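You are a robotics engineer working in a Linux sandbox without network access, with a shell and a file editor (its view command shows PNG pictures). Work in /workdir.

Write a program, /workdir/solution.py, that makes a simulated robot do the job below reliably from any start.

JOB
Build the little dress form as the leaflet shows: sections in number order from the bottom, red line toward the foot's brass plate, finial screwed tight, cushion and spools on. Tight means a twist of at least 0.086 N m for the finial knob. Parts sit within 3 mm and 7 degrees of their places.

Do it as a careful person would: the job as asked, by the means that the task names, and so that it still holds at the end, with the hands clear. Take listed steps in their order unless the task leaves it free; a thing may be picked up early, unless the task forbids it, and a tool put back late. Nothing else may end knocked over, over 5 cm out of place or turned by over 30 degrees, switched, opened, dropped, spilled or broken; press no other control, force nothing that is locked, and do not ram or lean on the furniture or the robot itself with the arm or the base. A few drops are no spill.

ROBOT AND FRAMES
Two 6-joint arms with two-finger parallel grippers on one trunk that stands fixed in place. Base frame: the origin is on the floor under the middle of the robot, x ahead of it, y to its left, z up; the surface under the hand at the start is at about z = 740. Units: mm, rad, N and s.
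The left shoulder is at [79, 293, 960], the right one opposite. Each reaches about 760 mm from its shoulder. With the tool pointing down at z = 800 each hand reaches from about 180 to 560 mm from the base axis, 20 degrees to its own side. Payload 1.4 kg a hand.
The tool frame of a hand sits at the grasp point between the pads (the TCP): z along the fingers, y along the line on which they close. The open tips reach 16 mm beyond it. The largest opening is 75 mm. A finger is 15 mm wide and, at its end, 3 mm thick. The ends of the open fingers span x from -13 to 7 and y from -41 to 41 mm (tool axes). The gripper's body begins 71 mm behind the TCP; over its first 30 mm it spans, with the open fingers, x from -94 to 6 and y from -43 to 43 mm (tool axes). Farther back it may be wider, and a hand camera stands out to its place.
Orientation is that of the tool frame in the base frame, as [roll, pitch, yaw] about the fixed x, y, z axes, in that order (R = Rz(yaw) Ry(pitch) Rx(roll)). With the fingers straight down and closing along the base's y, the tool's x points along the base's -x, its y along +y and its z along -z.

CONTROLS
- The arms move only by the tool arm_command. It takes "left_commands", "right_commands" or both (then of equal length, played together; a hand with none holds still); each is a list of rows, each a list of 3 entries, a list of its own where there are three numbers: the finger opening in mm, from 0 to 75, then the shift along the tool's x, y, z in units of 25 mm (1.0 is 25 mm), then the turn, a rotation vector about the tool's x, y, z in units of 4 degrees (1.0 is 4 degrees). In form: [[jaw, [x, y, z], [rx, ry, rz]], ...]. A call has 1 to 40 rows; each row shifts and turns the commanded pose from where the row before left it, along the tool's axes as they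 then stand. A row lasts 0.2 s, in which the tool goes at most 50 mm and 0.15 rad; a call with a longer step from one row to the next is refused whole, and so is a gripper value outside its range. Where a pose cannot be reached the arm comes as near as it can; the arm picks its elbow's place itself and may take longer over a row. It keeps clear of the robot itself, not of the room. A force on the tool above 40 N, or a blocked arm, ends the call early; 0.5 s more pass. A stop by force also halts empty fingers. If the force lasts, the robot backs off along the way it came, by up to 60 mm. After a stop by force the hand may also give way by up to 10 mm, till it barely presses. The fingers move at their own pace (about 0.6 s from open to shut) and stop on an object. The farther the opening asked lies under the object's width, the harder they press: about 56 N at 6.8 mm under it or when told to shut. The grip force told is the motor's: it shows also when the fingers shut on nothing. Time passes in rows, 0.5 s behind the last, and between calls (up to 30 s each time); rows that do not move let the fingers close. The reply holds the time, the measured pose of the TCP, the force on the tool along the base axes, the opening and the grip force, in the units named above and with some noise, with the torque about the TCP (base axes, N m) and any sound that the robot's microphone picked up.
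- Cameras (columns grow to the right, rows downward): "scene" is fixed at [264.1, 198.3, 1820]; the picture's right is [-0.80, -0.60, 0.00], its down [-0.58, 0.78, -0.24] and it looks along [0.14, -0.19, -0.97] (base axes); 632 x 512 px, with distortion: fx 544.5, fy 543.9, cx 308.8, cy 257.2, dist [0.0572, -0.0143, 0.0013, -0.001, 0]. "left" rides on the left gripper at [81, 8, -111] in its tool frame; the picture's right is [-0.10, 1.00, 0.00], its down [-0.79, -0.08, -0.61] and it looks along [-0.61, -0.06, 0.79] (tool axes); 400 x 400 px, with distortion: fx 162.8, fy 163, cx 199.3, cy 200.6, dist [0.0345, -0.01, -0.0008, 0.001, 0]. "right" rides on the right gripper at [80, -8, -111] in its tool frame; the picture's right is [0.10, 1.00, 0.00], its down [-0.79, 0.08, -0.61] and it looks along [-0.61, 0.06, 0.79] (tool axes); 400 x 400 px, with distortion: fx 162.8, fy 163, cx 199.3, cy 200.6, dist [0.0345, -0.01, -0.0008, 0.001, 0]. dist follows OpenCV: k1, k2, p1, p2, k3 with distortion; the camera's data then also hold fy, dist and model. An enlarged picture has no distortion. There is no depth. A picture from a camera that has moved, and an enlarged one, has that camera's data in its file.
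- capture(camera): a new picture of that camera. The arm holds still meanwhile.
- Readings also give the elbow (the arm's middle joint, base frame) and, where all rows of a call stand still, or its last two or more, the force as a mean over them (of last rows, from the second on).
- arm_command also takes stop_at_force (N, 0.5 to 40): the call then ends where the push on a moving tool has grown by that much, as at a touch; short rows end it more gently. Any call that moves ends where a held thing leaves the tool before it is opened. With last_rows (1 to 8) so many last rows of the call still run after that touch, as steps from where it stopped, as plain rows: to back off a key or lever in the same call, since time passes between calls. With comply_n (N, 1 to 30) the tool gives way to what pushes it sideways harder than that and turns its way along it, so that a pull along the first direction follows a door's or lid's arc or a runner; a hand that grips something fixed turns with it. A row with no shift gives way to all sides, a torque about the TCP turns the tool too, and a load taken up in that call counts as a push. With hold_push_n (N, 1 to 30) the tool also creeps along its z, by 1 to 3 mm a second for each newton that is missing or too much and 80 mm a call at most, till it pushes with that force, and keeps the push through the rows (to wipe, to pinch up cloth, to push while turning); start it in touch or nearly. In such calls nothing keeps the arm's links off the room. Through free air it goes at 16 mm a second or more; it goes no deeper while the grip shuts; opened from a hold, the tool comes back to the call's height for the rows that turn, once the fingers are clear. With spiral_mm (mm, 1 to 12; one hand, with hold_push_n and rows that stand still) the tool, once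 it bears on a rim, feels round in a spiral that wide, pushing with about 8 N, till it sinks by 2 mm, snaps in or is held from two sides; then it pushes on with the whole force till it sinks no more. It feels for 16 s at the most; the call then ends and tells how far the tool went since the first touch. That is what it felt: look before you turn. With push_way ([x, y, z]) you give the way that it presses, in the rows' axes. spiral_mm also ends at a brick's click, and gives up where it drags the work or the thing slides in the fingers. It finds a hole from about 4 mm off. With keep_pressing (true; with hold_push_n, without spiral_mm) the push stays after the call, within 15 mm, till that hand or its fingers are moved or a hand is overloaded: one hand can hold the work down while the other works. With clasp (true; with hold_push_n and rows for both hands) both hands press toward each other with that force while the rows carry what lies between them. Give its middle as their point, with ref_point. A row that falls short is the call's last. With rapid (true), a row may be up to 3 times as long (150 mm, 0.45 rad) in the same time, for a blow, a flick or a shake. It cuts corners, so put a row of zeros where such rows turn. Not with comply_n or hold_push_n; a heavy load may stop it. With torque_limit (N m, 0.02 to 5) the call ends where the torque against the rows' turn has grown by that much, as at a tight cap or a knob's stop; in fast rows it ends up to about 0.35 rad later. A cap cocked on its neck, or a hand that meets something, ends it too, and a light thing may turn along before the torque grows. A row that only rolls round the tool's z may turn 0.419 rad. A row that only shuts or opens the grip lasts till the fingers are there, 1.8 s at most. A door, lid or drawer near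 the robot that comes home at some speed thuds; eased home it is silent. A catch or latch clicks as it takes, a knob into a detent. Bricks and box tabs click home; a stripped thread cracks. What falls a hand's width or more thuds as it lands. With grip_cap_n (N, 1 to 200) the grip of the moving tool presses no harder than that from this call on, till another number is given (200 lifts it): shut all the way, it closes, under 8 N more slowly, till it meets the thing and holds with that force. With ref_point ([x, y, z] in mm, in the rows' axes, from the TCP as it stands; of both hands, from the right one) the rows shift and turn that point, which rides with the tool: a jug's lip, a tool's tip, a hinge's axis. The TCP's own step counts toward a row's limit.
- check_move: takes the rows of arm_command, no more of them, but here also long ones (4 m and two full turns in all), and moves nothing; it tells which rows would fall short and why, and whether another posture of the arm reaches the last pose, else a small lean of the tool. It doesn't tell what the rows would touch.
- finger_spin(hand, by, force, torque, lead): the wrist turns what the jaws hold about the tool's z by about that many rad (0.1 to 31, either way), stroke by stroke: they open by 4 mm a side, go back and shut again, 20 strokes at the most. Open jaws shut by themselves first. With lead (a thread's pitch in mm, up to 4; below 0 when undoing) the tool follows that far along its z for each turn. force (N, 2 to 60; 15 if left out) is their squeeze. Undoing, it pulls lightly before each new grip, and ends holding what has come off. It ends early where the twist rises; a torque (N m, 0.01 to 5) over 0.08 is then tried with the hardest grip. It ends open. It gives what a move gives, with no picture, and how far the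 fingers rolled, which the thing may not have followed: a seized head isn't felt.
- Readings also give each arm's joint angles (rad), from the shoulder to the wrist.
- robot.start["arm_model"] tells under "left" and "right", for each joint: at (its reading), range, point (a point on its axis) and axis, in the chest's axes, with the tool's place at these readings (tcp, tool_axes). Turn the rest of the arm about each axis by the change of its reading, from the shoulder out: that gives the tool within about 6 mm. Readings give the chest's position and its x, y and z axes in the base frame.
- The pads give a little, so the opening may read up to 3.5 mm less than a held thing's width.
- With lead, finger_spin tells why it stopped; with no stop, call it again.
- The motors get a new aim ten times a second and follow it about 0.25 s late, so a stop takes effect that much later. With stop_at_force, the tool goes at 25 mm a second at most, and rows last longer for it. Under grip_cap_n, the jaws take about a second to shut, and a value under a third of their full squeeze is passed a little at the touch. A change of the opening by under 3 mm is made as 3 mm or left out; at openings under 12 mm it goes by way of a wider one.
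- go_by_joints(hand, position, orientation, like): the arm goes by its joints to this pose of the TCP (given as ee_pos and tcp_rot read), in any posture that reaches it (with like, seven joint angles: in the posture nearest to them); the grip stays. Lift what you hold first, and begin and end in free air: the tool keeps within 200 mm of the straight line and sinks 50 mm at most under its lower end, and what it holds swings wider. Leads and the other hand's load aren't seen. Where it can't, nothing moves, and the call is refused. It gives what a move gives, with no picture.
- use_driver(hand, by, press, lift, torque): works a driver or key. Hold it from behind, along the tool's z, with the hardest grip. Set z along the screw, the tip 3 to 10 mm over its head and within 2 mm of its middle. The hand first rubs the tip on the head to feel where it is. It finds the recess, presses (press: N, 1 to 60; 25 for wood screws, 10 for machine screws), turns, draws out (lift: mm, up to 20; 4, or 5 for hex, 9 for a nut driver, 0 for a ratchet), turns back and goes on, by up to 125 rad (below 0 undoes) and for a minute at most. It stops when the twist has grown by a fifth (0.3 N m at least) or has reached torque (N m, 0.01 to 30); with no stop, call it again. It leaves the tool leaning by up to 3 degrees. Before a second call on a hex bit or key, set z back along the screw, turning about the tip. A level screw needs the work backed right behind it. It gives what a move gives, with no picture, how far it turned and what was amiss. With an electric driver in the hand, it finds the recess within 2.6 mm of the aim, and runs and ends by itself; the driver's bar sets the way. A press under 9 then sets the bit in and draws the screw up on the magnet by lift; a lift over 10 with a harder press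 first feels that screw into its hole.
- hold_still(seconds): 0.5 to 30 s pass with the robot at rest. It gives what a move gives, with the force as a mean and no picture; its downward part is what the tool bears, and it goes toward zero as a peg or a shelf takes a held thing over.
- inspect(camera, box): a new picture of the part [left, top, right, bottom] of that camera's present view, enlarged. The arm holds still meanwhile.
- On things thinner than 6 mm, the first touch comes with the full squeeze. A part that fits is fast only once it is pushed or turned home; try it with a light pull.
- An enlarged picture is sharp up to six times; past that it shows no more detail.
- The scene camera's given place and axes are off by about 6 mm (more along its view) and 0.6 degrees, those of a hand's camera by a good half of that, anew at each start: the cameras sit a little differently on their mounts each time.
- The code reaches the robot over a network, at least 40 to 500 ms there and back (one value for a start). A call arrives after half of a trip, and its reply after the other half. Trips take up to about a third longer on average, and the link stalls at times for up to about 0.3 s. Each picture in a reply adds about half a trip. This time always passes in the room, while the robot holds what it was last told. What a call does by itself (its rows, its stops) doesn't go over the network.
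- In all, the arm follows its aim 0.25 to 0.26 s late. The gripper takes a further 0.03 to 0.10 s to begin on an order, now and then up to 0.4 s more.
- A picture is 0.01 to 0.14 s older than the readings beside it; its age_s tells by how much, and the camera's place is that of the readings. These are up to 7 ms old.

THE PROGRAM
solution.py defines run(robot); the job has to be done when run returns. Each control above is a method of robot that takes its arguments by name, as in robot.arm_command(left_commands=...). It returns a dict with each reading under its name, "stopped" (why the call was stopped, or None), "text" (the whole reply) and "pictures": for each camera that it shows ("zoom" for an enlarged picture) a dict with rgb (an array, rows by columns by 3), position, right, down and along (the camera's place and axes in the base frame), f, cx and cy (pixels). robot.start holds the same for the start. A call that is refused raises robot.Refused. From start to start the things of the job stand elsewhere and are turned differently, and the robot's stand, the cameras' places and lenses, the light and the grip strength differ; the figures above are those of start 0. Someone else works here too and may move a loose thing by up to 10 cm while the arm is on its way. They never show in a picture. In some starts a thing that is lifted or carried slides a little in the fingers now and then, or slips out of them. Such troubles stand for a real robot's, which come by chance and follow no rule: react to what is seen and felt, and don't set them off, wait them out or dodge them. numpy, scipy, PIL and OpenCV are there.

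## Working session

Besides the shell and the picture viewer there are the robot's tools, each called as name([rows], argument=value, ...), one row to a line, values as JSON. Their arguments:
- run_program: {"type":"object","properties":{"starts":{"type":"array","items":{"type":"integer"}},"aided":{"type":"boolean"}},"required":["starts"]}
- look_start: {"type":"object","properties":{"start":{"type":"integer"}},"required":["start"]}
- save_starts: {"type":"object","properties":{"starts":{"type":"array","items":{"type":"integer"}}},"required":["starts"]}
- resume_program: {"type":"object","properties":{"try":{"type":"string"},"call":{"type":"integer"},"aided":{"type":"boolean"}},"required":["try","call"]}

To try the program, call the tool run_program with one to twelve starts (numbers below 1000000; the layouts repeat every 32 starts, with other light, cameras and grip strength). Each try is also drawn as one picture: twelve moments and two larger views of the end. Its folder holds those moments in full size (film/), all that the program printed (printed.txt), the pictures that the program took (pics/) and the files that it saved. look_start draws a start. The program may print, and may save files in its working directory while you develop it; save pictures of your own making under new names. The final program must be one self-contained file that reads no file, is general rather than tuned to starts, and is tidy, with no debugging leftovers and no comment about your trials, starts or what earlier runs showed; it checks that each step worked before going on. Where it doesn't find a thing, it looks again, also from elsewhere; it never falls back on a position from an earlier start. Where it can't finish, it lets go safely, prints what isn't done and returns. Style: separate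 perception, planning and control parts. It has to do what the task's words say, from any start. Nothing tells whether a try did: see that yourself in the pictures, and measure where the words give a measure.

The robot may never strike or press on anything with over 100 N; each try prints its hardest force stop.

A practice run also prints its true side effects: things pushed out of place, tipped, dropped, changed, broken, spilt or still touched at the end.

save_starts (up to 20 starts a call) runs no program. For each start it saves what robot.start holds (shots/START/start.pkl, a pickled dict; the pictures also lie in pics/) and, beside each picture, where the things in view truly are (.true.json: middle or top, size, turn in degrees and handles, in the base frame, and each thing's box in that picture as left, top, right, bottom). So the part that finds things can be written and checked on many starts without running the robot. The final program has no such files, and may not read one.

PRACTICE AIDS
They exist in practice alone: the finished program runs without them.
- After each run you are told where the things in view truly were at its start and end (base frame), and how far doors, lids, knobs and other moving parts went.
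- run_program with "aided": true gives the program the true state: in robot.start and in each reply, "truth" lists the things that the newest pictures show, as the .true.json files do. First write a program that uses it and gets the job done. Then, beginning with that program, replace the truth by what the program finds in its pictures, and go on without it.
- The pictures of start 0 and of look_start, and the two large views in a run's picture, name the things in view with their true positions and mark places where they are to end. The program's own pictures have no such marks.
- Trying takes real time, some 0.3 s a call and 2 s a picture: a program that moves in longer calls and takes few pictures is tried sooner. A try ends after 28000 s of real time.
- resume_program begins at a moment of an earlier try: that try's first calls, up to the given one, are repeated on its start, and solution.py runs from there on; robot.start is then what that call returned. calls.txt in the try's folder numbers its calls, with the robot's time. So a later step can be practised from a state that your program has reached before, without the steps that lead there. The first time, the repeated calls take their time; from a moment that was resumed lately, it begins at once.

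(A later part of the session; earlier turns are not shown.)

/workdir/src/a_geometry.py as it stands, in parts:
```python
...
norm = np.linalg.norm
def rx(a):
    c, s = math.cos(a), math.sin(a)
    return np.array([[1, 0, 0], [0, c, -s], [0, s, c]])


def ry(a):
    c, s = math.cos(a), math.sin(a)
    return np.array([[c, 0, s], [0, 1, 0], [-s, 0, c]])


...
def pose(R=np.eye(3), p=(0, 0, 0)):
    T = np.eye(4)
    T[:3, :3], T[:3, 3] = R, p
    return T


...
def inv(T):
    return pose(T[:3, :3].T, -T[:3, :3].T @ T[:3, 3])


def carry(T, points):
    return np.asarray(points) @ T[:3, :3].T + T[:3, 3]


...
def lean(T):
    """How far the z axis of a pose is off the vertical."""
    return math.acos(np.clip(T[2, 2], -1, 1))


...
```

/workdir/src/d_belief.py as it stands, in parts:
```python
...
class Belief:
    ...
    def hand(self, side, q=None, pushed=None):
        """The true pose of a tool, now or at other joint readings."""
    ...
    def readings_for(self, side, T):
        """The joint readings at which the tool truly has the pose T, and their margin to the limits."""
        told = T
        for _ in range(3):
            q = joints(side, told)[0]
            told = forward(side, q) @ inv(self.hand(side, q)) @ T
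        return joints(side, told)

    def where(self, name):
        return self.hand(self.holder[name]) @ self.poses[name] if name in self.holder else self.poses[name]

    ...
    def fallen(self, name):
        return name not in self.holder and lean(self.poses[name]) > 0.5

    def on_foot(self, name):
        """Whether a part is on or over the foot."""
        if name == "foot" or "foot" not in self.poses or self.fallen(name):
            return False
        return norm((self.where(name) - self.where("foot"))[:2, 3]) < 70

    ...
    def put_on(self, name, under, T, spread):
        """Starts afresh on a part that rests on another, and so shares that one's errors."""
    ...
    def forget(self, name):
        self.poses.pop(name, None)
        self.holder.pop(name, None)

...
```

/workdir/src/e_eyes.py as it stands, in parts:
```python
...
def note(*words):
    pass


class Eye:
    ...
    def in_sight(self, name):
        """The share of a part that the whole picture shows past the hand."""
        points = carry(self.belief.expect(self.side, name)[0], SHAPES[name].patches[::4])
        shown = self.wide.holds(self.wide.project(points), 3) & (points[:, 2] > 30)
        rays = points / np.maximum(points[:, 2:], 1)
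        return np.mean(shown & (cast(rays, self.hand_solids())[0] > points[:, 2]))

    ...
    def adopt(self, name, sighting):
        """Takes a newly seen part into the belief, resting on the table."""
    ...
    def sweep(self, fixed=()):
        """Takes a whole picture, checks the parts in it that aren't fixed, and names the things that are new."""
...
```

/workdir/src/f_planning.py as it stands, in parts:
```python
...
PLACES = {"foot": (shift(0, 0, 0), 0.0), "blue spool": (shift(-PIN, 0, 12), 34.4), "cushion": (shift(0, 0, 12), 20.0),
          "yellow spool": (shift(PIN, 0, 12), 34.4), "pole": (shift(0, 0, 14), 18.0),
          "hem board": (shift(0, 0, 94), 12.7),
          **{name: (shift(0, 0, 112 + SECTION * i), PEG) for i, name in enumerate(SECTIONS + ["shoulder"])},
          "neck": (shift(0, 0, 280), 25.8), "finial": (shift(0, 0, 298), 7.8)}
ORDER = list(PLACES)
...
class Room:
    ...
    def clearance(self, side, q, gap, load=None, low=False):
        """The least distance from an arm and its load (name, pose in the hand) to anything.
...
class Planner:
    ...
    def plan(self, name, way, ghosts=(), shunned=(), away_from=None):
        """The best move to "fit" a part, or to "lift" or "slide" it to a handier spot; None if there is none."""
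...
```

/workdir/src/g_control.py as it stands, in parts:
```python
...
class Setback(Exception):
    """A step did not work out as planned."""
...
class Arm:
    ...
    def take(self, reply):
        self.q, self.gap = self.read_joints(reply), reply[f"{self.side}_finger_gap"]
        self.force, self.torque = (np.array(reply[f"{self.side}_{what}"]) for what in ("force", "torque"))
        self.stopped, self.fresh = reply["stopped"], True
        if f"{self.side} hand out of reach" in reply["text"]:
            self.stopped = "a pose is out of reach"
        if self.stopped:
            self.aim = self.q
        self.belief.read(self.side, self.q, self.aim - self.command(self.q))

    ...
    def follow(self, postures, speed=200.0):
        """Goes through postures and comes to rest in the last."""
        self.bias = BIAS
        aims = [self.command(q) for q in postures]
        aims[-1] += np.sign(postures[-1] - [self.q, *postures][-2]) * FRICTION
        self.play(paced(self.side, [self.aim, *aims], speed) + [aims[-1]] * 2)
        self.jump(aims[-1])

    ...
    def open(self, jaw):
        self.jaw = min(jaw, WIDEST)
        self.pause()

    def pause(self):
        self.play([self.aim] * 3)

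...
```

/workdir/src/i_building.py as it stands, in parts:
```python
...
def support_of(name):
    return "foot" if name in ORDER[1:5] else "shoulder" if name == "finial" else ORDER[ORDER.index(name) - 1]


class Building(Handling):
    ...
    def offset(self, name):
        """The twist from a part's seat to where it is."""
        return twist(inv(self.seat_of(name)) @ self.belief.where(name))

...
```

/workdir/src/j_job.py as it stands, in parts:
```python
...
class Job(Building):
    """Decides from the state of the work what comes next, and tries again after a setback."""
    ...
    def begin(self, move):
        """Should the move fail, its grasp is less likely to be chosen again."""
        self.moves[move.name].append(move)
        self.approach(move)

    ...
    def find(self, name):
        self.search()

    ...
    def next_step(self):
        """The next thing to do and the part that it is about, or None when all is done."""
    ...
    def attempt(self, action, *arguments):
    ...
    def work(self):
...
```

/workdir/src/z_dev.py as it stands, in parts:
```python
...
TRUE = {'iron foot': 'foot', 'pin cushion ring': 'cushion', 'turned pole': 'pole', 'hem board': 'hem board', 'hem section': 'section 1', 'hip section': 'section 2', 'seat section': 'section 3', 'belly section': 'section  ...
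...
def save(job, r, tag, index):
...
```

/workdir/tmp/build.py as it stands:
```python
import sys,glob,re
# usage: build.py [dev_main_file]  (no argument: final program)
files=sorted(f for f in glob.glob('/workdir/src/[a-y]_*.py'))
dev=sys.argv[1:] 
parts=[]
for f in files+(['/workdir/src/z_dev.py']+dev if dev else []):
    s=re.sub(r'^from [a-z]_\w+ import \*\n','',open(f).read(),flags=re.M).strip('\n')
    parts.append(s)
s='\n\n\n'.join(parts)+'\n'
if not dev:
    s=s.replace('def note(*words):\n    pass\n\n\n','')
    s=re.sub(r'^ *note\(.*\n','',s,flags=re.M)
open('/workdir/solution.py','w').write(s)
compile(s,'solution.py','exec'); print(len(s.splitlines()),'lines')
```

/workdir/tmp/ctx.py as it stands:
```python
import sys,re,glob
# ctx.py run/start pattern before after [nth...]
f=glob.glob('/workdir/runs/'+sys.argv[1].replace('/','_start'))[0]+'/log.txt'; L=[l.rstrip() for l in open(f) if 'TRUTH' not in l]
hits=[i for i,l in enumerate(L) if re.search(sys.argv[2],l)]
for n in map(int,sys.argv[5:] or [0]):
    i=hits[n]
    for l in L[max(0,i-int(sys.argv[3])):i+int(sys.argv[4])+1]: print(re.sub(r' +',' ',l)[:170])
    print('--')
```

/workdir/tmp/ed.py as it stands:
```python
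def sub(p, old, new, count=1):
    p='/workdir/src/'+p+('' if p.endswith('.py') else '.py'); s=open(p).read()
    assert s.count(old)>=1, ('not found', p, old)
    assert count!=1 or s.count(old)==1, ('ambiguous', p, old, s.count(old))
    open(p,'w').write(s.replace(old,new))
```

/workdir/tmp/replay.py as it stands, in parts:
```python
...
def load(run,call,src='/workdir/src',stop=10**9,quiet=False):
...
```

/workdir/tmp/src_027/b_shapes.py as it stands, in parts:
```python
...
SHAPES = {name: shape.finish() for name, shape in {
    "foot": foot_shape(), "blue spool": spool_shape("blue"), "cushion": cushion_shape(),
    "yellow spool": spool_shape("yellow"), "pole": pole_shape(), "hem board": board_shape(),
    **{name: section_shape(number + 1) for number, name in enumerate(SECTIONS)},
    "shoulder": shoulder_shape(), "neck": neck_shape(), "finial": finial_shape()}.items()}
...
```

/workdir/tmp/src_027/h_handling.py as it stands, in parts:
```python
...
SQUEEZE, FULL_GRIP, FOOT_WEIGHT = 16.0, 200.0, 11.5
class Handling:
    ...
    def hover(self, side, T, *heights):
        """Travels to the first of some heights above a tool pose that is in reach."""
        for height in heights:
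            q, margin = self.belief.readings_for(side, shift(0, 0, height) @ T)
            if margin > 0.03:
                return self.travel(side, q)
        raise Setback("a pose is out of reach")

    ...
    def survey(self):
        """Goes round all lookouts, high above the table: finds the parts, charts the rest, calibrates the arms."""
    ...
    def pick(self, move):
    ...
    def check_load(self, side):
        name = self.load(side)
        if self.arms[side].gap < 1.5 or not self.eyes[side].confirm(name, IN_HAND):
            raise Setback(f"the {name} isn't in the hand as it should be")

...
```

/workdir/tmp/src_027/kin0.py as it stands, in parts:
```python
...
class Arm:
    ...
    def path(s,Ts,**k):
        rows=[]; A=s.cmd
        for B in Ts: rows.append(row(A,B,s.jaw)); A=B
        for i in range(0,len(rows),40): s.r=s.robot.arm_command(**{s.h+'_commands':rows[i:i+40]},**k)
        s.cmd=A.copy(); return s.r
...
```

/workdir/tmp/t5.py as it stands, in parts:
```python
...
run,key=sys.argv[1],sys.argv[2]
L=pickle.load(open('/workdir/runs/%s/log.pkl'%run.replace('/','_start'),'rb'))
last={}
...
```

```bash
cd /workdir && cat > tmp/e3.py <<'E'
import sys; sys.path.insert(0,'/workdir/tmp')
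from ed import sub
sub('g_control','''class Setback(Exception):
    """A step did not work out as planned."""


''','')
sub('d_belief','''def on_table(across, turn):
''','''class Setback(Exception):
    """A step did not work out as planned."""


def on_table(across, turn):
''')
sub('d_belief','''    def where(self, name):
''','''    def where(self, name):
        if name not in self.poses:
            raise Setback(f"the {name} has gone from its place")
''')
sub('e_eyes','''        while len(self.belief.poses) < len(SHAPES):
''','''        while wanted := set(SHAPES) - set(self.belief.poses) - set(fixed):
''')
sub('e_eyes','''            if not (name and sighting.quality > (0.5 if name == "cushion" else 0.6) and name not in self.belief.poses
                    and self.adopt(name, sighting)):
''','''            least = 0.5 if name in ("cushion", "foot") else 0.6
            if not (name in wanted and sighting.quality > least and self.adopt(name, sighting)):
''')
sub('e_eyes','''            if name in fixed or name in self.belief.holder or self.in_sight(name) < 0.9:
''','''            if name in fixed or name in self.belief.holder or self.in_sight(name) < (0.6 if name == "foot" else 0.9):
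''')
sub('h_handling','''    def search(self):
''','''    def look_round(self, side, *fixed):
        """Checks the loose parts in sight. What was built goes along when the foot is moved."""
        self.eyes[side].sweep([*fixed, *self.built[1:]])
        for name in self.built[1:]:
            if "foot" not in self.belief.poses:
                self.belief.forget(name)
            elif name not in self.belief.poses:
                self.belief.put_on(name, "foot", self.belief.where("foot") @ PLACES[name][0], ON_FORM * 2)

    def search(self):
''')
sub('h_handling','''                    self.eyes[side].sweep(self.built)
                    if len''','''                    self.look_round(side)
                    if len''')
sub('h_handling','''        self.eyes[side].sweep([name, *self.built])
''','''        self.look_round(side, name)
''')
sub('h_handling','''        self.eyes[side].sweep(self.built)
        self.check_load(side)
''','''        self.look_round(side)
        self.check_load(side)
''')
sub('h_handling','''            belief.forget(name)
            self.eyes[side].sweep(self.built)
''','''            belief.forget(name)
            self.look_round(side)
''')
sub('h_handling','''        if name is None:
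            return self.eyes[side].sweep(self.built)
''','''        self.look_round(side)
        if name is None:
            return
''')
sub('i_building','''# How far a part on the form may shift and turn between two looks.
ON_FORM = np.array([0.7, 0.7, 0.3, 0.006, 0.006, 0.01])
# The same for the top of the form while the finial is turned, and for the finial against that top.
''','''# How far the top of the form may shift and turn while the finial is turned, and the finial against that top.
''')
sub('h_handling','''SQUEEZE, FULL''','''# The same for a part on the form, between two looks.
ON_FORM = np.array([0.7, 0.7, 0.3, 0.006, 0.006, 0.01])
SQUEEZE, FULL''')
sub('i_building','''        if self.built and support_of(name) in self.built and norm(self.offset(name)[:2]) < 6:
''','''        if self.belief.on_foot(name) and support_of(name) in self.built and norm(self.offset(name)[:2]) < 6:
''')
sub('j_job','''    def find(self, name):
        self.search()
''','''    def find(self, name):
        """A bare foot that has been moved is stood on its site again."""
        if self.built == [name]:
            self.built.clear()
        self.search()
''')
sub('j_job','''        missing = [name for name in left if name not in self.belief.poses]
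''','''        missing = [name for name in ORDER if name not in self.belief.poses]
''')
sub('j_job','''        except Setback as setback:
            print("Setback:", setback)
            note("SETBACK", str(setback))
''','''        except (Setback, ValueError, LookupError) as setback:
            print("Setback:", setback)
            note("SETBACK", str(setback) if isinstance(setback, Setback) else "CRASH " + __import__("traceback").format_exc())
''')
E
python3 tmp/e3.py; cat > tmp/t3.py <<'E'
import sys; sys.path.insert(0,'/workdir/tmp')
from replay import *
import time
for run,call,name in (('027/35',288,'section 5'),('027/46',284,'cushion')):
    job,r,Z=load(run,call,'/workdir/src',290,False)
    print(job.belief.where(name)[:3,3])
    for way in ('fit','lift','slide'):
        t=time.time(); m=job.plan(name,way); print(time.time()-t, m and job.belief.readings_for(m.side,job.belief.where(name)@m.grasp.hand)[0])
E
python3 tmp/t3.py
```

```text
[ 760.9 -499.5  740. ]
[c288 p124 t0] plan section 5 fit None inf None None 
0.002772092819213867 None
[c288 p124 t0] plan section 5 lift None inf None None 
0.06512713432312012 None
[c288 p124 t0] plan section 5 slide right 13.58 1.10 0.00 
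0.34607648849487305 [-0.3  1.4 -0.7 -1.7 -0.4 -1.8]
[723.7  22.8 740. ]
[c200 p90 t0] plan cushion fit None inf None None 
0.017485380172729492 None
[c200 p90 t0] plan cushion lift left 20.11 0.92 0.00 
0.21131348609924316 [-0.4  1.5 -1.1 -1.3 -0.  -0. ]
[c200 p90 t0] plan cushion slide left 11.52 1.00 0.00 
0.6653873920440674 [-0.4  1.4 -0.8 -1.6  0.2  1.7]
```

```bash
cd /workdir && cat > tmp/main_drop.py <<'E'
KEYS = {v: k for k, v in TRUE.items()}
def truth_of(r, name):
    key = KEYS.get(name, 'spool')
    return [(t['centre'], t['yaw'], t['tilt']) for t in r.truth.values() if key in t['name']]
def drop(job, r, name, height, roll, pitch):
    move = job.plan(name, 'lift')
    job.begin(move); job.pick(move); side = move.side; arm = job.arms[side]
    T = move.target @ inv(job.belief.poses[name])
    job.hover(side, T, height, height / 2)
    now = job.belief.hand(side)
    for k in (1, 0.7, 0.4):
        T = now @ pose(rx(roll * k) @ ry(pitch * k))
        q, m = job.belief.readings_for(side, T)
        if m > 0.05 and job.clearance(side, q) > 10: arm.follow([q], 100); break
    note('DROP', name, lean(job.belief.where(name)), job.belief.where(name)[:3, 3])
    arm.open(75); arm.pause(); job.belief.forget(name); job.moves[name].clear()
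def dev_main(job, r):
    job.survey()
    import zlib
    start = int(os.getcwd().split('start')[-1]); rng = np.random.default_rng(start)
    lists = [['pole', 'section 3', 'neck'], ['blue spool', 'shoulder', 'finial'], ['hem board', 'pole', 'yellow spool'], ['finial', 'section 6', 'cushion'], ['shoulder', 'neck', 'section 1'], ['section 5', 'pole', 'finial']]
    def checkpointed():
        step = Job.next_step(job)
        if step[0].__name__ not in ('find', 'stage') or step[0].__name__ == 'stage' and not job.belief.fallen(step[1]): return None
        note('STATE', step[1], truth_of(r, step[1]), step[1] in job.belief.poses and (carry(job.belief.where(step[1]), SHAPES[step[1]].middle), math.degrees(lean(job.belief.where(step[1])))))
        del job.next_step; save(job, r, step[0].__name__ + '_' + step[1], 0); job.next_step = checkpointed
        return step
    job.next_step = checkpointed
    for name in lists[start % 6]:
        if not job.attempt(drop, job, r, name, rng.uniform(110, 200), rng.uniform(-0.7, 0.7), rng.choice([-0.8, 0.8])): job.attempt(job.recover); continue
        job.attempt(job.recover); job.tries.clear(); job.work()
        note('RESULT', name, truth_of(r, name), name in job.belief.poses and not job.belief.fallen(name))
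        if name not in job.belief.poses or job.belief.fallen(name): break
    job.attempt(job.park)
E
python3 tmp/build.py tmp/main_drop.py
```

```text
2494 lines
```

run_program(starts=[0,1,2,3,4,5], aided=true)

```text
start 0: the program ran to its end; ended at 436 s after 311 calls; force stops 0; side effects: none; picture: runs/028_start0/film.png
truly, at the start (base frame, mm): iron foot middle [544.0, 72.0, 763.0], turned -90.0 degrees; pin cushion ring middle [523.0, 288.0, 750.0], turned -89.0 degrees; turned pole middle [451.0, 446.0, 786.0], turned 109.0 degrees; hem board middle [398.0, 20.0, 753.0], turned -178.0 degrees; hem section middle [514.0, -302.0, 754.0], turned -16.0 degrees; hip section middle [393.0, 153.0, 754.0], turned -154.0 degrees; seat section middle [400.0, -126.0, 755.0], turned -91.0 degrees; belly section middle [528.0, 429.0, 754.0], turned 45.0 degrees; waist section middle [370.0, -339.0, 754.0], turned 126.0 degrees; rib section middle [411.0, 285.0, 754.0], turned -62.0 degrees; bust section middle [666.0, -321.0, 754.0], turned 105.0 degrees; shoulder section middle [494.0, -173.0, 763.0], turned 70.0 degrees; neck piece middle [331.0, -183.0, 749.0], turned -70.0 degrees; short thread spool middle [404.0, -207.0, 756.0], turned -54.0 degrees; short thread spool middle [632.0, -236.0, 756.0], turned -86.0 degrees; finial knob middle [635.0, -25.0, 754.0], turned -107.0 degrees
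truly, at the end (base frame, mm): iron foot middle [544.0, 72.0, 763.0], turned -90.0 degrees; pin cushion ring middle [523.0, 288.0, 750.0], turned -89.0 degrees; turned pole middle [402.0, 456.0, 752.0], turned -65.0 degrees; hem board middle [398.0, 20.0, 753.0], turned -178.0 degrees; hem section middle [514.0, -302.0, 754.0], turned -16.0 degrees; hip section middle [393.0, 153.0, 754.0], turned -154.0 degrees; seat section middle [400.0, -126.0, 755.0], turned -91.0 degrees; belly section middle [528.0, 429.0, 754.0], turned 45.0 degrees; waist section middle [370.0, -339.0, 754.0], turned 126.0 degrees; rib section middle [411.0, 285.0, 754.0], turned -62.0 degrees; bust section middle [666.0, -321.0, 754.0], turned 105.0 degrees; shoulder section middle [494.0, -173.0, 763.0], turned 70.0 degrees; neck piece middle [331.0, -183.0, 749.0], turned -70.0 degrees; short thread spool middle [404.0, -207.0, 756.0], turned -54.0 degrees; short thread spool middle [632.0, -236.0, 756.0], turned -86.0 degrees; finial knob middle [635.0, -25.0, 754.0], turned -107.0 degrees

start 1: the program ran to its end; ended at 591 s after 369 calls; force stops 0; side effects: none; picture: runs/028_start1/film.png
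truly, at the start (base frame, mm): iron foot middle [609.0, -149.0, 763.0], turned -173.0 degrees; pin cushion ring middle [666.0, 395.0, 750.0], turned -152.0 degrees; turned pole middle [309.0, 117.0, 786.0], turned 61.0 degrees; hem board middle [391.0, 45.0, 753.0], turned 49.0 degrees; hem section middle [485.0, -311.0, 754.0], turned -156.0 degrees; hip section middle [384.0, 262.0, 754.0], turned 8.0 degrees; seat section middle [308.0, -133.0, 754.0], turned 125.0 degrees; belly section middle [589.0, 114.0, 754.0], turned -83.0 degrees; waist section middle [305.0, -264.0, 754.0], turned 180.0 degrees; rib section middle [365.0, 391.0, 754.0], turned 29.0 degrees; bust section middle [427.0, -146.0, 754.0], turned -118.0 degrees; shoulder section middle [551.0, 8.0, 763.0], turned -107.0 degrees; neck piece middle [580.0, 242.0, 749.0], turned 171.0 degrees; short thread spool middle [718.0, -345.0, 756.0], turned -53.0 degrees; short thread spool middle [351.0, -348.0, 756.0], turned -46.0 degrees; finial knob middle [397.0, -51.0, 754.0], turned 73.0 degrees
truly, at the end (base frame, mm): iron foot middle [609.0, -149.0, 763.0], turned -173.0 degrees; pin cushion ring middle [666.0, 395.0, 750.0], turned -152.0 degrees; turned pole middle [309.0, 117.0, 786.0], turned 61.0 degrees; hem board middle [391.0, 45.0, 753.0], turned 49.0 degrees; hem section middle [485.0, -311.0, 754.0], turned -156.0 degrees; hip section middle [384.0, 262.0, 754.0], turned 8.0 degrees; seat section middle [308.0, -133.0, 754.0], turned 125.0 degrees; belly section middle [589.0, 113.0, 754.0], turned -84.0 degrees; waist section middle [305.0, -264.0, 754.0], turned 180.0 degrees; rib section middle [365.0, 391.0, 754.0], turned 29.0 degrees; bust section middle [427.0, -146.0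, 754.0], turned -118.0 degrees; shoulder section middle [621.0, 147.0, 754.0], turned -165.0 degrees; neck piece middle [580.0, 242.0, 749.0], turned 171.0 degrees; short thread spool middle [511.0, -404.0, 756.0], turned -2.0 degrees; short thread spool middle [351.0, -348.0, 756.0], turned -46.0 degrees; finial knob middle [397.0, -51.0, 754.0], turned 73.0 degrees
Setback: the fingers didn't close on the shoulder
Setback: the shoulder isn't where it was
Setback: the fingers didn't close on the shoulder
Setback: the shoulder isn't between the fingers
Setback: the fingers didn't close on the shoulder
Setback: the shoulder isn't between the fingers
Setback: the shoulder isn't between the fingers
Setback: the shoulder isn't between the fingers

start 2: the program ran to its end; ended at 602 s after 391 calls; force stops 0; side effects: none; picture: runs/028_start2/film.png
truly, at the start (base frame, mm): iron foot middle [502.0, 49.0, 763.0], turned -92.0 degrees; pin cushion ring middle [592.0, 213.0, 750.0], turned -11.0 degrees; turned pole middle [693.0, 352.0, 786.0], turned -66.0 degrees; hem board middle [363.0, 18.0, 753.0], turned -152.0 degrees; hem section middle [444.0, -265.0, 754.0], turned 130.0 degrees; hip section middle [322.0, 343.0, 754.0], turned -48.0 degrees; seat section middle [338.0, -155.0, 754.0], turned 174.0 degrees; belly section middle [623.0, 90.0, 754.0], turned 70.0 degrees; waist section middle [312.0, -351.0, 754.0], turned 151.0 degrees; rib section middle [556.0, 418.0, 755.0], turned 70.0 degrees; bust section middle [622.0, -190.0, 754.0], turned -89.0 degrees; shoulder section middle [431.0, 277.0, 763.0], turned 110.0 degrees; neck piece middle [390.0, -86.0, 749.0], turned -100.0 degrees; short thread spool middle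 [551.0, -252.0, 756.0], turned 49.0 degrees; short thread spool middle [737.0, -183.0, 756.0], turned -64.0 degrees; finial knob middle [350.0, -243.0, 754.0], turned -60.0 degrees
truly, at the end (base frame, mm): iron foot middle [502.0, 49.0, 763.0], turned -92.0 degrees; pin cushion ring middle [592.0, 213.0, 750.0], turned -11.0 degrees; turned pole middle [426.0, 413.0, 752.0], turned -72.0 degrees; hem board middle [415.0, -424.0, 753.0], turned 5.0 degrees; hem section middle [444.0, -265.0, 754.0], turned 130.0 degrees; hip section middle [322.0, 343.0, 754.0], turned -48.0 degrees; seat section middle [338.0, -155.0, 754.0], turned 174.0 degrees; belly section middle [623.0, 90.0, 754.0], turned 70.0 degrees; waist section middle [312.0, -351.0, 754.0], turned 151.0 degrees; rib section middle [312.0, 532.0, 755.0], turned 44.0 degrees; bust section middle [622.0, -190.0, 754.0], turned -89.0 degrees; shoulder section middle [431.0, 277.0, 763.0], turned 110.0 degrees; neck piece middle [390.0, -86.0, 749.0], turned -100.0 degrees; short thread spool middle [551.0, -252.0, 756.0], turned 49.0 degrees; short thread spool middle [737.0, -183.0, 756.0], turned -64.0 degrees; finial knob middle [350.0, -243.0, 754.0], turned -60.0 degrees

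start 3: the program ran to its end; ended at 926 s after 846 calls; force stops 0; side effects: crown pearl was pushed out of place; picture: runs/028_start3/film.png
truly, at the start (base frame, mm): iron foot middle [473.0, -121.0, 763.0], turned -87.0 degrees; pin cushion ring middle [590.0, -11.0, 750.0], turned -105.0 degrees; turned pole middle [739.0, 58.0, 786.0], turned -126.0 degrees; hem board middle [403.0, -332.0, 753.0], turned 91.0 degrees; hem section middle [366.0, -479.0, 754.0], turned -23.0 degrees; hip section middle [311.0, 114.0, 754.0], turned -38.0 degrees; seat section middle [334.0, -80.0, 755.0], turned 131.0 degrees; belly section middle [710.0, 131.0, 754.0], turned -136.0 degrees; waist section middle [750.0, -506.0, 754.0], turned 40.0 degrees; rib section middle [477.0, 243.0, 754.0], turned -160.0 degrees; bust section middle [321.0, -269.0, 754.0], turned 82.0 degrees; shoulder section middle [473.0, 70.0, 763.0], turned -38.0 degrees; neck piece middle [591.0, -153.0, 749.0], turned -49.0 degrees; short thread spool middle [475.0, -415.0, 756.0], turned -46.0 degrees; short thread spool middle [524.0, -502.0, 756.0], turned -40.0 degrees; finial knob middle [603.0, -307.0, 754.0], turned -12.0 degrees
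truly, at the end (base frame, mm): iron foot middle [473.0, -121.0, 763.0], turned -87.0 degrees; pin cushion ring middle [590.0, -11.0, 750.0], turned -105.0 degrees; turned pole middle [739.0, 58.0, 786.0], turned -126.0 degrees; hem board middle [403.0, -332.0, 753.0], turned 91.0 degrees; hem section middle [366.0, -479.0, 754.0], turned -23.0 degrees; hip section middle [311.0, 114.0, 754.0], turned -38.0 degrees; seat section middle [334.0, -80.0, 755.0], turned 131.0 degrees; belly section middle [710.0, 131.0, 754.0], turned -136.0 degrees; waist section middle [750.0, -506.0, 754.0], turned 40.0 degrees; rib section middle [455.0, 354.0, 766.0], turned -46.0 degrees; bust section middle [321.0, -269.0, 754.0], turned 82.0 degrees; shoulder section middle [473.0, 70.0, 763.0], turned -38.0 degrees; neck piece middle [591.0, -153.0, 749.0], turned -49.0 degrees; short thread spool middle [475.0, -415.0, 756.0], turned -46.0 degrees; short thread spool middle [524.0, -502.0, 756.0], turned -40.0 degrees; finial knob middle [558.0, -281.0, 754.0], turned -14.0 degrees
Setback: can't find: section 6
Setback: can't find: section 6
Setback: can't find: section 6
Setback: can't find: section 6
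Setback: can't find: section 6
Setback: can't find: section 6
Setback: can't find: section 6
Setback: can't find: section 6

start 4: the program ran to its end; ended at 209 s after 168 calls; force stops 0; side effects: none; picture: runs/028_start4/film.png
truly, at the start (base frame, mm): iron foot middle [496.0, -53.0, 763.0], turned -90.0 degrees; pin cushion ring middle [607.0, 116.0, 750.0], turned 28.0 degrees; turned pole middle [281.0, 185.0, 786.0], turned 132.0 degrees; hem board middle [360.0, -90.0, 753.0], turned 150.0 degrees; hem section middle [318.0, -449.0, 754.0], turned -45.0 degrees; hip section middle [272.0, 112.0, 754.0], turned -10.0 degrees; seat section middle [341.0, -322.0, 755.0], turned 10.0 degrees; belly section middle [426.0, 251.0, 754.0], turned -43.0 degrees; waist section middle [263.0, -53.0, 754.0], turned -100.0 degrees; rib section middle [311.0, 263.0, 754.0], turned -80.0 degrees; bust section middle [451.0, -262.0, 754.0], turned -125.0 degrees; shoulder section middle [497.0, 105.0, 763.0], turned -40.0 degrees; neck piece middle [631.0, -250.0, 749.0], turned 51.0 degrees; short thread spool middle [438.0, -373.0, 756.0], turned -44.0 degrees; short thread spool middle [569.0, -437.0, 756.0], turned 176.0 degrees; finial knob middle [330.0, -237.0, 754.0], turned -110.0 degrees
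truly, at the end (base frame, mm): iron foot middle [496.0, -53.0, 763.0], turned -90.0 degrees; pin cushion ring middle [607.0, 116.0, 750.0], turned 28.0 degrees; turned pole middle [281.0, 185.0, 786.0], turned 132.0 degrees; hem board middle [360.0, -90.0, 753.0], turned 150.0 degrees; hem section middle [258.0, -460.0, 755.0], turned -42.0 degrees; hip section middle [272.0, 112.0, 754.0], turned -10.0 degrees; seat section middle [341.0, -322.0, 755.0], turned 10.0 degrees; belly section middle [426.0, 251.0, 754.0], turned -43.0 degrees; waist section middle [263.0, -53.0, 754.0], turned -100.0 degrees; rib section middle [311.0, 263.0, 754.0], turned -80.0 degrees; bust section middle [451.0, -262.0, 754.0], turned -125.0 degrees; shoulder section middle [501.0, 333.0, 763.0], turned -15.0 degrees; neck piece middle [534.0, -220.0, 749.0], turned 35.0 degrees; short thread spool middle [438.0, -373.0, 756.0], turned -44.0 degrees; short thread spool middle [569.0, -437.0, 756.0], turned 176.0 degrees; finial knob middle [330.0, -237.0, 754.0], turned -110.0 degrees
Setback: the section 1 isn't between the fingers

start 5: the program ran to its end; ended at 1170 s after 919 calls; force stops 0; side effects: form waist on the floor; picture: runs/028_start5/film.png
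truly, at the start (base frame, mm): iron foot middle [500.0, -123.0, 763.0], turned -90.0 degrees; pin cushion ring middle [573.0, 22.0, 750.0], turned 150.0 degrees; turned pole middle [473.0, 283.0, 786.0], turned -158.0 degrees; hem board middle [352.0, -123.0, 753.0], turned -101.0 degrees; hem section middle [454.0, -504.0, 754.0], turned 16.0 degrees; hip section middle [347.0, 39.0, 754.0], turned 131.0 degrees; seat section middle [341.0, -309.0, 754.0], turned 146.0 degrees; belly section middle [438.0, 173.0, 754.0], turned 15.0 degrees; waist section middle [353.0, -510.0, 755.0], turned -105.0 degrees; rib section middle [331.0, 193.0, 754.0], turned 51.0 degrees; bust section middle [440.0, -315.0, 754.0], turned -90.0 degrees; shoulder section middle [463.0, 58.0, 763.0], turned -121.0 degrees; neck piece middle [597.0, -167.0, 749.0], turned 170.0 degrees; short thread spool middle [621.0, -98.0, 756.0], turned -53.0 degrees; short thread spool middle [514.0, -289.0, 756.0], turned 150.0 degrees; finial knob middle [659.0, -434.0, 754.0], turned -129.0 degrees
truly, at the end (base frame, mm): iron foot middle [500.0, -123.0, 763.0], turned -90.0 degrees; pin cushion ring middle [573.0, 22.0, 750.0], turned 150.0 degrees; turned pole middle [473.0, 283.0, 786.0], turned -158.0 degrees; hem board middle [352.0, -123.0, 753.0], turned -101.0 degrees; hem section middle [454.0, -504.0, 754.0], turned 16.0 degrees; hip section middle [347.0, 39.0, 754.0], turned 131.0 degrees; seat section middle [341.0, -309.0, 754.0], turned 146.0 degrees; belly section middle [438.0, 173.0, 754.0], turned 15.0 degrees; waist section middle [779.0, -1820.0, 23.0], turned 149.0 degrees; rib section middle [331.0, 193.0, 754.0], turned 51.0 degrees; bust section middle [440.0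, -315.0, 754.0], turned -90.0 degrees; shoulder section middle [463.0, 58.0, 763.0], turned -121.0 degrees; neck piece middle [597.0, -167.0, 749.0], turned 170.0 degrees; short thread spool middle [621.0, -98.0, 756.0], turned -53.0 degrees; short thread spool middle [514.0, -289.0, 756.0], turned 150.0 degrees; finial knob middle [659.0, -434.0, 754.0], turned -129.0 degrees
Setback: can't find: section 5
Setback: can't find: section 5
Setback: can't find: section 5
Setback: can't find: section 5
Setback: can't find: section 5
Setback: can't find: section 5
Setback: can't find: section 5
Setback: can't find: section 5
```

```bash
cd /workdir && for s in 0 1 2 3 4 5; do echo "== $s"; grep -hE "DROP|STATE|RESULT|SETBACK|plan |gripped|lifted|down " runs/028_start$s/log.txt | sed -E 's/ +/ /g; s/np.float64//g; s/array//g' | cut -c1-170 | head -24; done
```

```text
== 0
[c114 p60 t137] plan pole lift left 1.78 0.38 0.00 
[c122 p63 t155] gripped pole gap 22.20 width 20.50 force [-0.4 0.2 2.2] moved [-1.6 -0.9 0.5] 
[c124 p64 t157] lifted pole gap 22.20 force [ 0.3 -0.8 -1.5] slid [-1.9 0.2 0.3 0.2 0.2 -0. ] 
[c128 p64 t167] DROP pole 0.87 [458.5 480.6 941.8] 
[c132 p65 t171] STATE pole [([424.0, 468.0, 752.0], -83.0, 90)] False 
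[c141 p70 t182] STATE pole [([424.0, 468.0, 752.0], -83.0, 90)] (([423.5, 473.3, 752.4]), 89.95741575484543) 
[c141 p70 t182] plan pole lift left 9.33 0.40 1.57 
[c141 p70 t182] plan pole slide None inf None None 
[c151 p73 t198] gripped pole gap 22.10 width 23.41 force [ 0.9 0.7 -0.5] moved [ 0.3 -0.5 -0.1] 
[c153 p74 t200] lifted pole gap 22.10 force [-0.8 0.7 -0.5] slid [-0.1 0.5 0.4 0.2 0.3 0. ] 
[c159 p76 t211] down [ 0.6 -0.4 0.9] [-0.4 -0.5 0.6] 
[c163 p78 t214] STATE pole [([401.0, 457.0, 752.0], -65.0, 90)] (([398.9, 460.3, 752.3]), 90.3223638480951) 
[c163 p78 t214] plan pole lift left 9.37 0.40 1.58 
[c163 p78 t214] plan pole slide None inf None None 
[c173 p81 t230] gripped pole gap 22.10 width 23.47 force [ 0. 0.8 -0.3] moved [-1.2 -1.2 -1.6] 
[c175 p82 t231] lifted pole gap 22.10 force [-0.4 0.1 -0.6] slid [-0. -0.7 -0.2 0.2 -0.1 -0. ] 
[c181 p84 t241] down [ 0.5 -0.4 -0.4] [ 0.6 0.7 -0.1] 
[c185 p86 t245] STATE pole [([403.0, 451.0, 752.0], -65.0, 90)] (([401.2, 454.4, 752.3]), 90.43858780864346) 
[c185 p86 t245] plan pole lift left 9.39 0.40 1.58 
[c185 p86 t245] plan pole slide None inf None None 
[c193 p89 t258] gripped pole gap 22.10 width 23.45 force [0.4 0.4 0.3] moved [ 0.3 0.2 -0.3] 
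[c195 p90 t260] lifted pole gap 22.10 force [-0.4 0.1 -2.1] slid [ 0.2 -0.3 0.2 -0. -0. -0. ] 
[c201 p92 t270] down [ 0.8 -0.4 0.3] [ 0.1 -1.1 1. ] 
[c205 p94 t273] STATE pole [([401.0, 456.0, 752.0], -66.0, 90)] (([399.6, 458.8, 752.3]), 90.36521391095864) 
== 1
[c105 p51 t134] plan blue spool lift right 4.32 0.82 0.00 
[c116 p54 t164] gripped blue spool gap 28.40 width 28.55 force [-2.9 -0.3 1.3] moved [-0.1 -1.1 -0.3] 
[c119 p55 t167] lifted blue spool gap 28.40 force [ 0.7 -0.5 -0.7] slid [-0.2 0.2 -0.4 -0.1 0.1 -0. ] 
[c123 p55 t178] DROP blue spool 0.68 [ 597.5 -370.4 909.4] 
[c127 p56 t182] STATE blue spool [([581.0, -366.0, 755.0], -121.0, 90), ([351.0, -348.0, 756.0], -46.0, 0)] False 
[c143 p63 t204] STATE blue spool [([581.0, -366.0, 755.0], -121.0, 90), ([351.0, -348.0, 756.0], -46.0, 0)] (([ 582.6, -361.8, 755.3]), 90.27132366045988) 
[c143 p63 t204] plan blue spool lift right 6.83 0.40 0.50 
[c143 p63 t204] plan blue spool slide None inf None None 
[c156 p66 t230] gripped blue spool gap 31.80 width 32.14 force [ 0.2 -0.2 1.3] moved [-0.5 -0.2 0.7] 
[c159 p67 t233] lifted blue spool gap 31.80 force [ 0. 1.1 -1.5] slid [ 3.7 0.6 0. -0.1 -0.3 0. ] 
[c167 p69 t251] down [-2.5 1.7 -0.8] [-2.4 -0.3 3.6] 
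[c170 p70 t255] STATE blue spool [([498.0, -432.0, 755.0], -116.0, 90), ([351.0, -348.0, 756.0], -46.0, 0)] False 
[c181 p75 t271] STATE blue spool [([498.0, -432.0, 755.0], -116.0, 90), ([351.0, -348.0, 756.0], -46.0, 0)] (([ 500.1, -427.9, 755.5]), 90.3230696540042) 
[c181 p75 t271] plan blue spool lift right 6.56 0.40 0.50 
[c181 p75 t271] plan blue spool slide None inf None None 
[c190 p78 t291] gripped blue spool gap 31.80 width 32.16 force [ 0.1 -0.5 0.7] moved [ 0.4 -0.2 1.8] 
[c192 p79 t292] lifted blue spool gap 31.80 force [ 0.7 0. -0.6] slid [-0.8 0.4 -0. 0.2 -0. -0. ] 
[c200 p81 t311] down [-2.7 1.7 -1.6] [-2.3 0.1 5.6] 
[c203 p82 t315] STATE blue spool [([479.0, -423.0, 804.0], -120.0, 154), ([351.0, -348.0, 756.0], -46.0, 0)] False 
[c214 p86 t331] RESULT blue spool [([511.0, -404.0, 756.0], -2.0, 0), ([351.0, -348.0, 756.0], -46.0, 0)] True 
[c214 p86 t331] plan shoulder lift left 4.19 0.48 0.00 
[c226 p89 t354] gripped shoulder gap 4.80 width 5.86 force [-1.5 0.7 0.3] moved [1.5 1.1 0.7] 
[c228 p90 t356] lifted shoulder gap 4.80 force [ 2.7 -1.3 -1.3] slid [ 0.2 -0.1 2.3 -0.1 -0.1 0.4] 
[c232 p90 t367] DROP shoulder 0.83 [524.9 212.5 955.2] 
== 2
[c104 p50 t134] plan hem board lift right 3.75 0.38 0.00 
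[c113 p53 t160] gripped hem board gap 55.50 width 56.00 force [-0.3 -0.6 3. ] moved [1.1 1.6 2.8] 
[c115 p54 t161] lifted hem board gap 55.50 force [ 1.1 1.2 -1.7] slid [-1.7 -0.2 3. -0.4 -0. -0.5] 
[c119 p54 t174] DROP hem board 0.84 [ 449.1 -394.8 883.7] 
[c123 p55 t178] STATE hem board [([575.0, -381.0, 753.0], 14.0, 163)] False 
[c134 p59 t194] STATE hem board [([575.0, -381.0, 753.0], 14.0, 163)] (([ 576. , -372.9, 752.6]), 164.09931217353028) 
[c134 p59 t194] plan hem board lift right 11.18 0.88 1.30 
[c134 p59 t194] plan hem board slide None inf None None 
[c146 p62 t222] gripped hem board gap 51.80 width 56.00 force [-0.2 -0.1 0.8] moved [0.8 0.5 0.2] 
[c148 p63 t223] lifted hem board gap 51.80 force [ 0.3 0.6 -1.1] slid [ 0.2 0.7 -1.2 0.1 -0.2 -0.6] 
[c155 p65 t242] down [0.9 0.9 0.4] [-0.8 1. 1.1] 
[c159 p67 t245] STATE hem board [([415.0, -424.0, 753.0], 5.0, 0)] False 
[c171 p71 t265] RESULT hem board [([415.0, -424.0, 753.0], 5.0, 0)] True 
[c171 p71 t265] plan pole lift left 3.82 0.68 0.00 
[c185 p74 t293] gripped pole gap 22.30 width 20.82 force [0.3 0.9 0.1] moved [-0.4 0.8 1.2] 
[c188 p75 t296] lifted pole gap 22.30 force [-0.2 -0.7 -0.4] slid [-0.6 -0.6 1.3 -0.5 0.1 0. ] 
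[c192 p75 t306] DROP pole 0.56 [400.6 413.1 865.6] 
[c197 p77 t310] STATE pole [([531.0, 377.0, 752.0], -101.0, 90)] (([524.5, 384. , 752.8]), 90.62195868317693) 
[c197 p77 t310] plan pole lift None inf None None 
[c197 p77 t310] plan pole slide None inf None None 
[c197 p77 t310] plan section 6 lift left 5.82 0.25 0.00 
[c197 p77 t310] plan section 6 slide None inf None None 
[c208 p80 t331] gripped section 6 gap 56.70 width 55.86 force [-0.7 -0.8 -0.1] moved [ 0.3 -0.3 -0.1] 
[c211 p81 t334] lifted section 6 gap 56.70 force [ 0.2 -0.4 -0.2] slid [ 0.7 0.5 -0.1 0.2 -0.3 -0.2] 
== 3
[c115 p61 t116] plan finial lift right 2.85 0.38 0.00 
[c127 p64 t140] gripped finial gap 26.80 width 28.00 force [1. 0.1 0.3] moved [ 0.8 -0.1 -0.7] 
[c130 p65 t143] lifted finial gap 26.80 force [ 0.2 0.3 -1.9] slid [-0.5 0.1 -0.8 0.2 -0. 0. ] 
[c134 p65 t153] DROP finial 0.89 [ 535.8 -292.3 870.9] 
[c138 p66 t157] STATE finial [([558.0, -281.0, 754.0], -14.0, 0)] False 
[c142 p68 t163] RESULT finial [([558.0, -281.0, 754.0], -14.0, 0)] True 
[c142 p68 t163] plan section 6 lift left 4.65 0.38 0.00 
[c155 p71 t186] gripped section 6 gap 57.10 width 55.86 force [0. 0.3 0.1] moved [-1.7 1.6 -0.6] 
[c157 p72 t187] lifted section 6 gap 57.10 force [ 0. 0. -2.7] slid [ 1. 0.3 0.2 -0.3 -0.3 -0.1] 
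[c161 p72 t201] DROP section 6 0.87 [490.5 272.5 905. ] 
[c169 p77 t204] STATE section 6 [([455.0, 354.0, 766.0], -46.0, 30)] False 
[c252 p118 t294] SETBACK can't find: section 6 
[c254 p119 t296] STATE section 6 [([455.0, 354.0, 766.0], -46.0, 30)] False 
[c336 p159 t383] SETBACK can't find: section 6 
[c338 p160 t385] STATE section 6 [([455.0, 354.0, 766.0], -46.0, 30)] False 
[c420 p200 t472] SETBACK can't find: section 6 
[c422 p201 t473] STATE section 6 [([455.0, 354.0, 766.0], -46.0, 30)] False 
[c504 p241 t560] SETBACK can't find: section 6 
[c506 p242 t562] STATE section 6 [([455.0, 354.0, 766.0], -46.0, 30)] False 
[c587 p281 t650] SETBACK can't find: section 6 
[c589 p282 t651] STATE section 6 [([455.0, 354.0, 766.0], -46.0, 30)] False 
[c671 p322 t738] SETBACK can't find: section 6 
[c673 p323 t739] STATE section 6 [([455.0, 354.0, 766.0], -46.0, 30)] False 
[c758 p364 t829] SETBACK can't find: section 6 
== 4
[c110 p56 t116] plan shoulder lift left 3.18 0.38 0.00 
[c121 p59 t140] gripped shoulder gap 4.80 width 5.93 force [-0.8 0.5 -0.4] moved [ 1.6 -0.6 -0.4] 
[c123 p60 t142] lifted shoulder gap 4.80 force [ 0.5 -0.3 -0.9] slid [ 1. 0.8 0.7 0.2 -0.1 0.1] 
[c125 p60 t147] DROP shoulder 0.00 [499.7 338.9 934.3] 
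[c130 p62 t151] RESULT shoulder [([501.0, 333.0, 763.0], -15.0, 0)] True 
[c130 p62 t151] plan neck lift right 4.23 0.68 0.00 
[c141 p65 t174] gripped neck gap 28.10 width 29.17 force [-1.2 0.5 1. ] moved [-0.4 0.8 -0.8] 
[c143 p66 t176] lifted neck gap 28.10 force [-0.3 -0.5 -0.7] slid [-0.7 0.2 -1. -0.2 -0. -0. ] 
[c147 p66 t183] DROP neck 0.32 [ 553.1 -218.3 858.1] 
[c154 p68 t190] RESULT neck [([534.0, -220.0, 749.0], 35.0, 0)] True 
[c154 p68 t190] plan section 1 lift right 4.60 0.25 0.00 
[c161 p71 t202] SETBACK the section 1 isn't between the fingers 
== 5
[c115 p61 t132] plan section 5 lift right 4.43 0.10 0.00 
[c123 p64 t153] gripped section 5 gap 45.60 width 46.72 force [-0.4 0.8 1.8] moved [ 1.2 -0.5 2. ] 
[c125 p65 t155] lifted section 5 gap 45.60 force [ 0.3 -1.7 -1.6] slid [ 0.1 -0.1 2.3 -0.3 0.4 0. ] 
[c129 p65 t168] DROP section 5 0.89 [ 342.2 -591.9 931.4] 
[c133 p66 t172] STATE section 5 [([778.0, -1820.0, 23.0], 149.0, 82)] False 
[c228 p110 t296] SETBACK can't find: section 5 
[c230 p111 t297] STATE section 5 [([779.0, -1820.0, 23.0], 149.0, 82)] False 
[c325 p156 t418] SETBACK can't find: section 5 
[c327 p157 t420] STATE section 5 [([779.0, -1820.0, 23.0], 149.0, 82)] False 
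[c422 p202 t541] SETBACK can't find: section 5 
[c424 p203 t542] STATE section 5 [([779.0, -1820.0, 23.0], 149.0, 82)] False 
[c520 p249 t664] SETBACK can't find: section 5 
[c523 p251 t666] STATE section 5 [([779.0, -1820.0, 23.0], 149.0, 82)] False 
[c617 p295 t786] SETBACK can't find: section 5 
[c619 p296 t788] STATE section 5 [([779.0, -1820.0, 23.0], 149.0, 82)] False 
[c716 p343 t910] SETBACK can't find: section 5 
[c719 p345 t912] STATE section 5 [([779.0, -1820.0, 23.0], 149.0, 82)] False 
[c815 p391 t1036] SETBACK can't find: section 5 
[c817 p392 t1038] STATE section 5 [([779.0, -1820.0, 23.0], 149.0, 82)] False 
[c914 p438 t1161] SETBACK can't find: section 5 
[c917 p440 t1163] STATE section 5 [([779.0, -1820.0, 23.0], 149.0, 82)] False 
[c917 p440 t1163] RESULT section 5 [([779.0, -1820.0, 23.0], 149.0, 82)] False 
```

```bash
cd /workdir && for d in runs/02[457]_start*; do n=$(grep -cE "DROPPED|isn't in the hand|doesn't show|leaves|left the|slip" $d/log.txt); [ $n -gt 0 ] && { echo "== $d"; grep -hE "DROPPED|isn't in the hand|STOPPED|TEXT" $d/log.txt | sed -E 's/ +/ /g' | cut -c1-140 | head -5; }; done
```

```text
== runs/024_start1
[c200 p96 t379] SETBACK the cushion isn't in the hand as it should be 
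== runs/024_start3
[c463 p197 t863] STOPPED arm_command stopped in row 10 (right hand): the held thing left the tool; the commanded pose is now the measured on
[c468 p199 t872] SETBACK the section 1 isn't in the hand as it should be 
[c469 p199 t873] DROPPED section 1 
== runs/024_start6
[c547 p250 t1076] STOPPED arm_command stopped in row 11 (right hand): the held thing left the tool; the commanded pose is now the measured o
[c547 p250 t1076] TEXT time: 1075.7
[c548 p250 t1077] DROPPED neck 
== runs/024_start7
[c143 p91 t196] STOPPED arm_command stopped in row 11 (right hand): the arm was blocked; the commanded pose is now the measured one 
[c727 p301 t1465] STOPPED arm_command stopped in row 13 (right hand): the held thing left the tool; the commanded pose is now the measured o
[c732 p303 t1472] SETBACK the section 7 isn't in the hand as it should be 
[c733 p303 t1473] DROPPED section 7 
== runs/027_start32
[c577 p224 t1219] STOPPED arm_command stopped in row 6 (right hand): the held thing left the tool; the commanded pose is now the measured on
[c578 p224 t1221] DROPPED section 7 
== runs/027_start34
[c154 p70 t252] STOPPED arm_command stopped in row 9 (left hand): the held thing left the tool; the commanded pose is now the measured one 
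[c155 p70 t254] DROPPED foot 
== runs/027_start36
[c584 p233 t1140] SETBACK the neck isn't in the hand as it should be 
== runs/027_start45
```

```bash
cd /workdir && cat > tmp/t8.py <<'E'
import sys,pickle; sys.path.insert(0,'/workdir/src')
from z_dev import *
for run,call,key,side in (('024/3',463,'hem se','right'),('024/6',547,'neck','right'),('024/7',727,'bust','right'),('027/32',577,'bust','right'),('027/34',154,'foot','left'),('027/36',584,'neck','right')):
    L=pickle.load(open('/workdir/runs/%s/log.pkl'%run.replace('/','_start'),'rb')); print(run); last=None
    for i in range(call-3,call+12):
        n,k,rr=L[i]
        t=[(t['centre'],t['tilt']) for t in rr.get('truth') or [] if key in t['name']]
        if t!=last or i==call: print('  ',i,n,rr.get(side+'_ee_pos'),rr.get(side+'_finger_gap'),t)
        last=t
E
python3 tmp/t8.py; python3 tmp/ctx.py 027/36 "neck isn't in the hand" 10 12 | cut -c1-130
```

```text
024/3
   460 arm_command [356.6, -455.4, 757.2] 57.6 [([352.0, -462.0, 755.0], 0)]
   461 arm_command [355.9, -456.1, 778.8] 57.6 [([352.0, -462.0, 776.0], 0)]
   463 arm_command [391.5, -371.7, 805.2] 39.8 [([377.0, -402.0, 755.0], 0)]
024/6
   544 arm_command [460.4, -198.2, 759.5] 28.6 [([463.0, -195.0, 750.0], 2)]
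   545 arm_command [461.0, -198.7, 781.1] 28.6 [([462.0, -195.0, 771.0], 2)]
   547 arm_command [438.1, -60.8, 986.6] 11.2 [([462.0, -101.0, 749.0], 0)]
024/7
   724 arm_command [493.0, -237.1, 762.0] 56.2 [([494.0, -237.0, 755.0], 0)]
   725 arm_command [492.1, -237.0, 782.6] 54.6 [([494.0, -236.0, 773.0], 4)]
   727 arm_command [292.1, -176.4, 991.4] 22.6 [([357.0, -177.0, 754.0], 0)]
027/32
   574 arm_command [571.8, -378.3, 754.7] 56.9 [([576.0, -384.0, 755.0], 0)]
   575 arm_command [571.0, -377.8, 774.5] 55.4 [([575.0, -384.0, 772.0], 3)]
   577 arm_command [531.4, -296.6, 864.5] 26.5 [([571.0, -350.0, 754.0], 0)]
027/34
   151 arm_command [498.1, 47.1, 772.8] 19.9 [([502.0, 49.0, 763.0], 0)]
   152 arm_command [495.4, 46.3, 789.2] 19.9 [([500.0, 50.0, 778.0], 1)]
   154 arm_command [380.6, -27.8, 840.1] 0.0 [([407.0, 4.0, 763.0], 0)]
027/36
   581 arm_command [627.4, -251.1, 752.2] 50.2 [([631.0, -250.0, 749.0], 0)]
   582 arm_command [629.0, -249.6, 752.9] 28.1 [([631.0, -248.0, 750.0], 0)]
   583 arm_command [629.3, -248.9, 774.4] 28.1 [([631.0, -248.0, 770.0], 0)]
   584 inspect None None [([631.0, -248.0, 770.0], 0)]
   586 arm_command [627.2, -248.8, 818.0] 28.1 [([629.0, -248.0, 814.0], 0)]
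   588 arm_command [439.0, -268.4, 784.6] 28.1 [([438.0, -265.0, 781.0], 1)]
   592 arm_command [437.0, -267.7, 768.9] 28.1 [([436.0, -265.0, 764.0], 7)]
   593 arm_command [437.9, -265.4, 755.3] 28.1 [([437.0, -265.0, 750.0], 6)]
   594 arm_command [437.9, -265.3, 755.3] 42.3 [([437.0, -265.0, 749.0], 0)]
[c571 p229 t1113] plan neck fit right 5.02 0.82 0.00
[c576 p230 t1127] measure neck q=0.91 n=287 px=0.16 True 2.64 chi=0
[c578 p231 t1132] settle [-0.3 0.5 -1.6]
[c580 p232 t1134] measure neck q=0.62 n=181 px=0.16 True 1.50 chi=1
[c580 p232 t1134] at [ 0.5 -0.5 -1.8]
[c581 p232 t1135] again glide [-0.9 0.3 -1. ]
[c582 p232 t1138] gripped neck gap 28.10 width 29.17 force [0. 0.3 0.6] moved [-2.9 -1.7 -1.8]
[c584 p233 t1140] measure neck q=0.42 n=116 px=0.16 False 2.83 chi=1
[c584 p233 t1140] measure neck q=0.53 n=147 px=0.16 False 6.30 chi=1
[c584 p233 t1140] measure neck q=0.38 n=73 px=0.16 False 14.09 chi=1
[c584 p233 t1140] SETBACK the neck isn't in the hand as it should be
[c587 p234 t1144] measure neck q=0.59 n=163 px=0.16 True 4.46 chi=4
[c591 p236 t1149] measure neck q=0.61 n=119 px=0.16 True 2.04 chi=12
[c592 p236 t1155] settle [ 0.2 2.2 -0.2]
[c593 p236 t1156] down [-1.1 0.8 0.7] [-2.1 -0.2 2.1]
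[c596 p237 t1160] measure neck q=0.97 n=308 px=0.16 True 3.47 chi=1
[c596 p237 t1160] ===== add neck
[c596 p237 t1160] plan neck fit right 4.49 0.58 0.00
[c599 p238 t1169] measure neck q=0.97 n=316 px=0.17 True 2.55 chi=0
[c601 p239 t1175] settle [-0.1 -1.7 -1. ]
[c603 p240 t1176] measure neck q=0.87 n=273 px=0.16 True 1.48 chi=1
[c603 p240 t1176] at [ 2.3 -0.5 0.6]
[c604 p240 t1178] again glide [-0.7 -0.1 -0.6]
--
```

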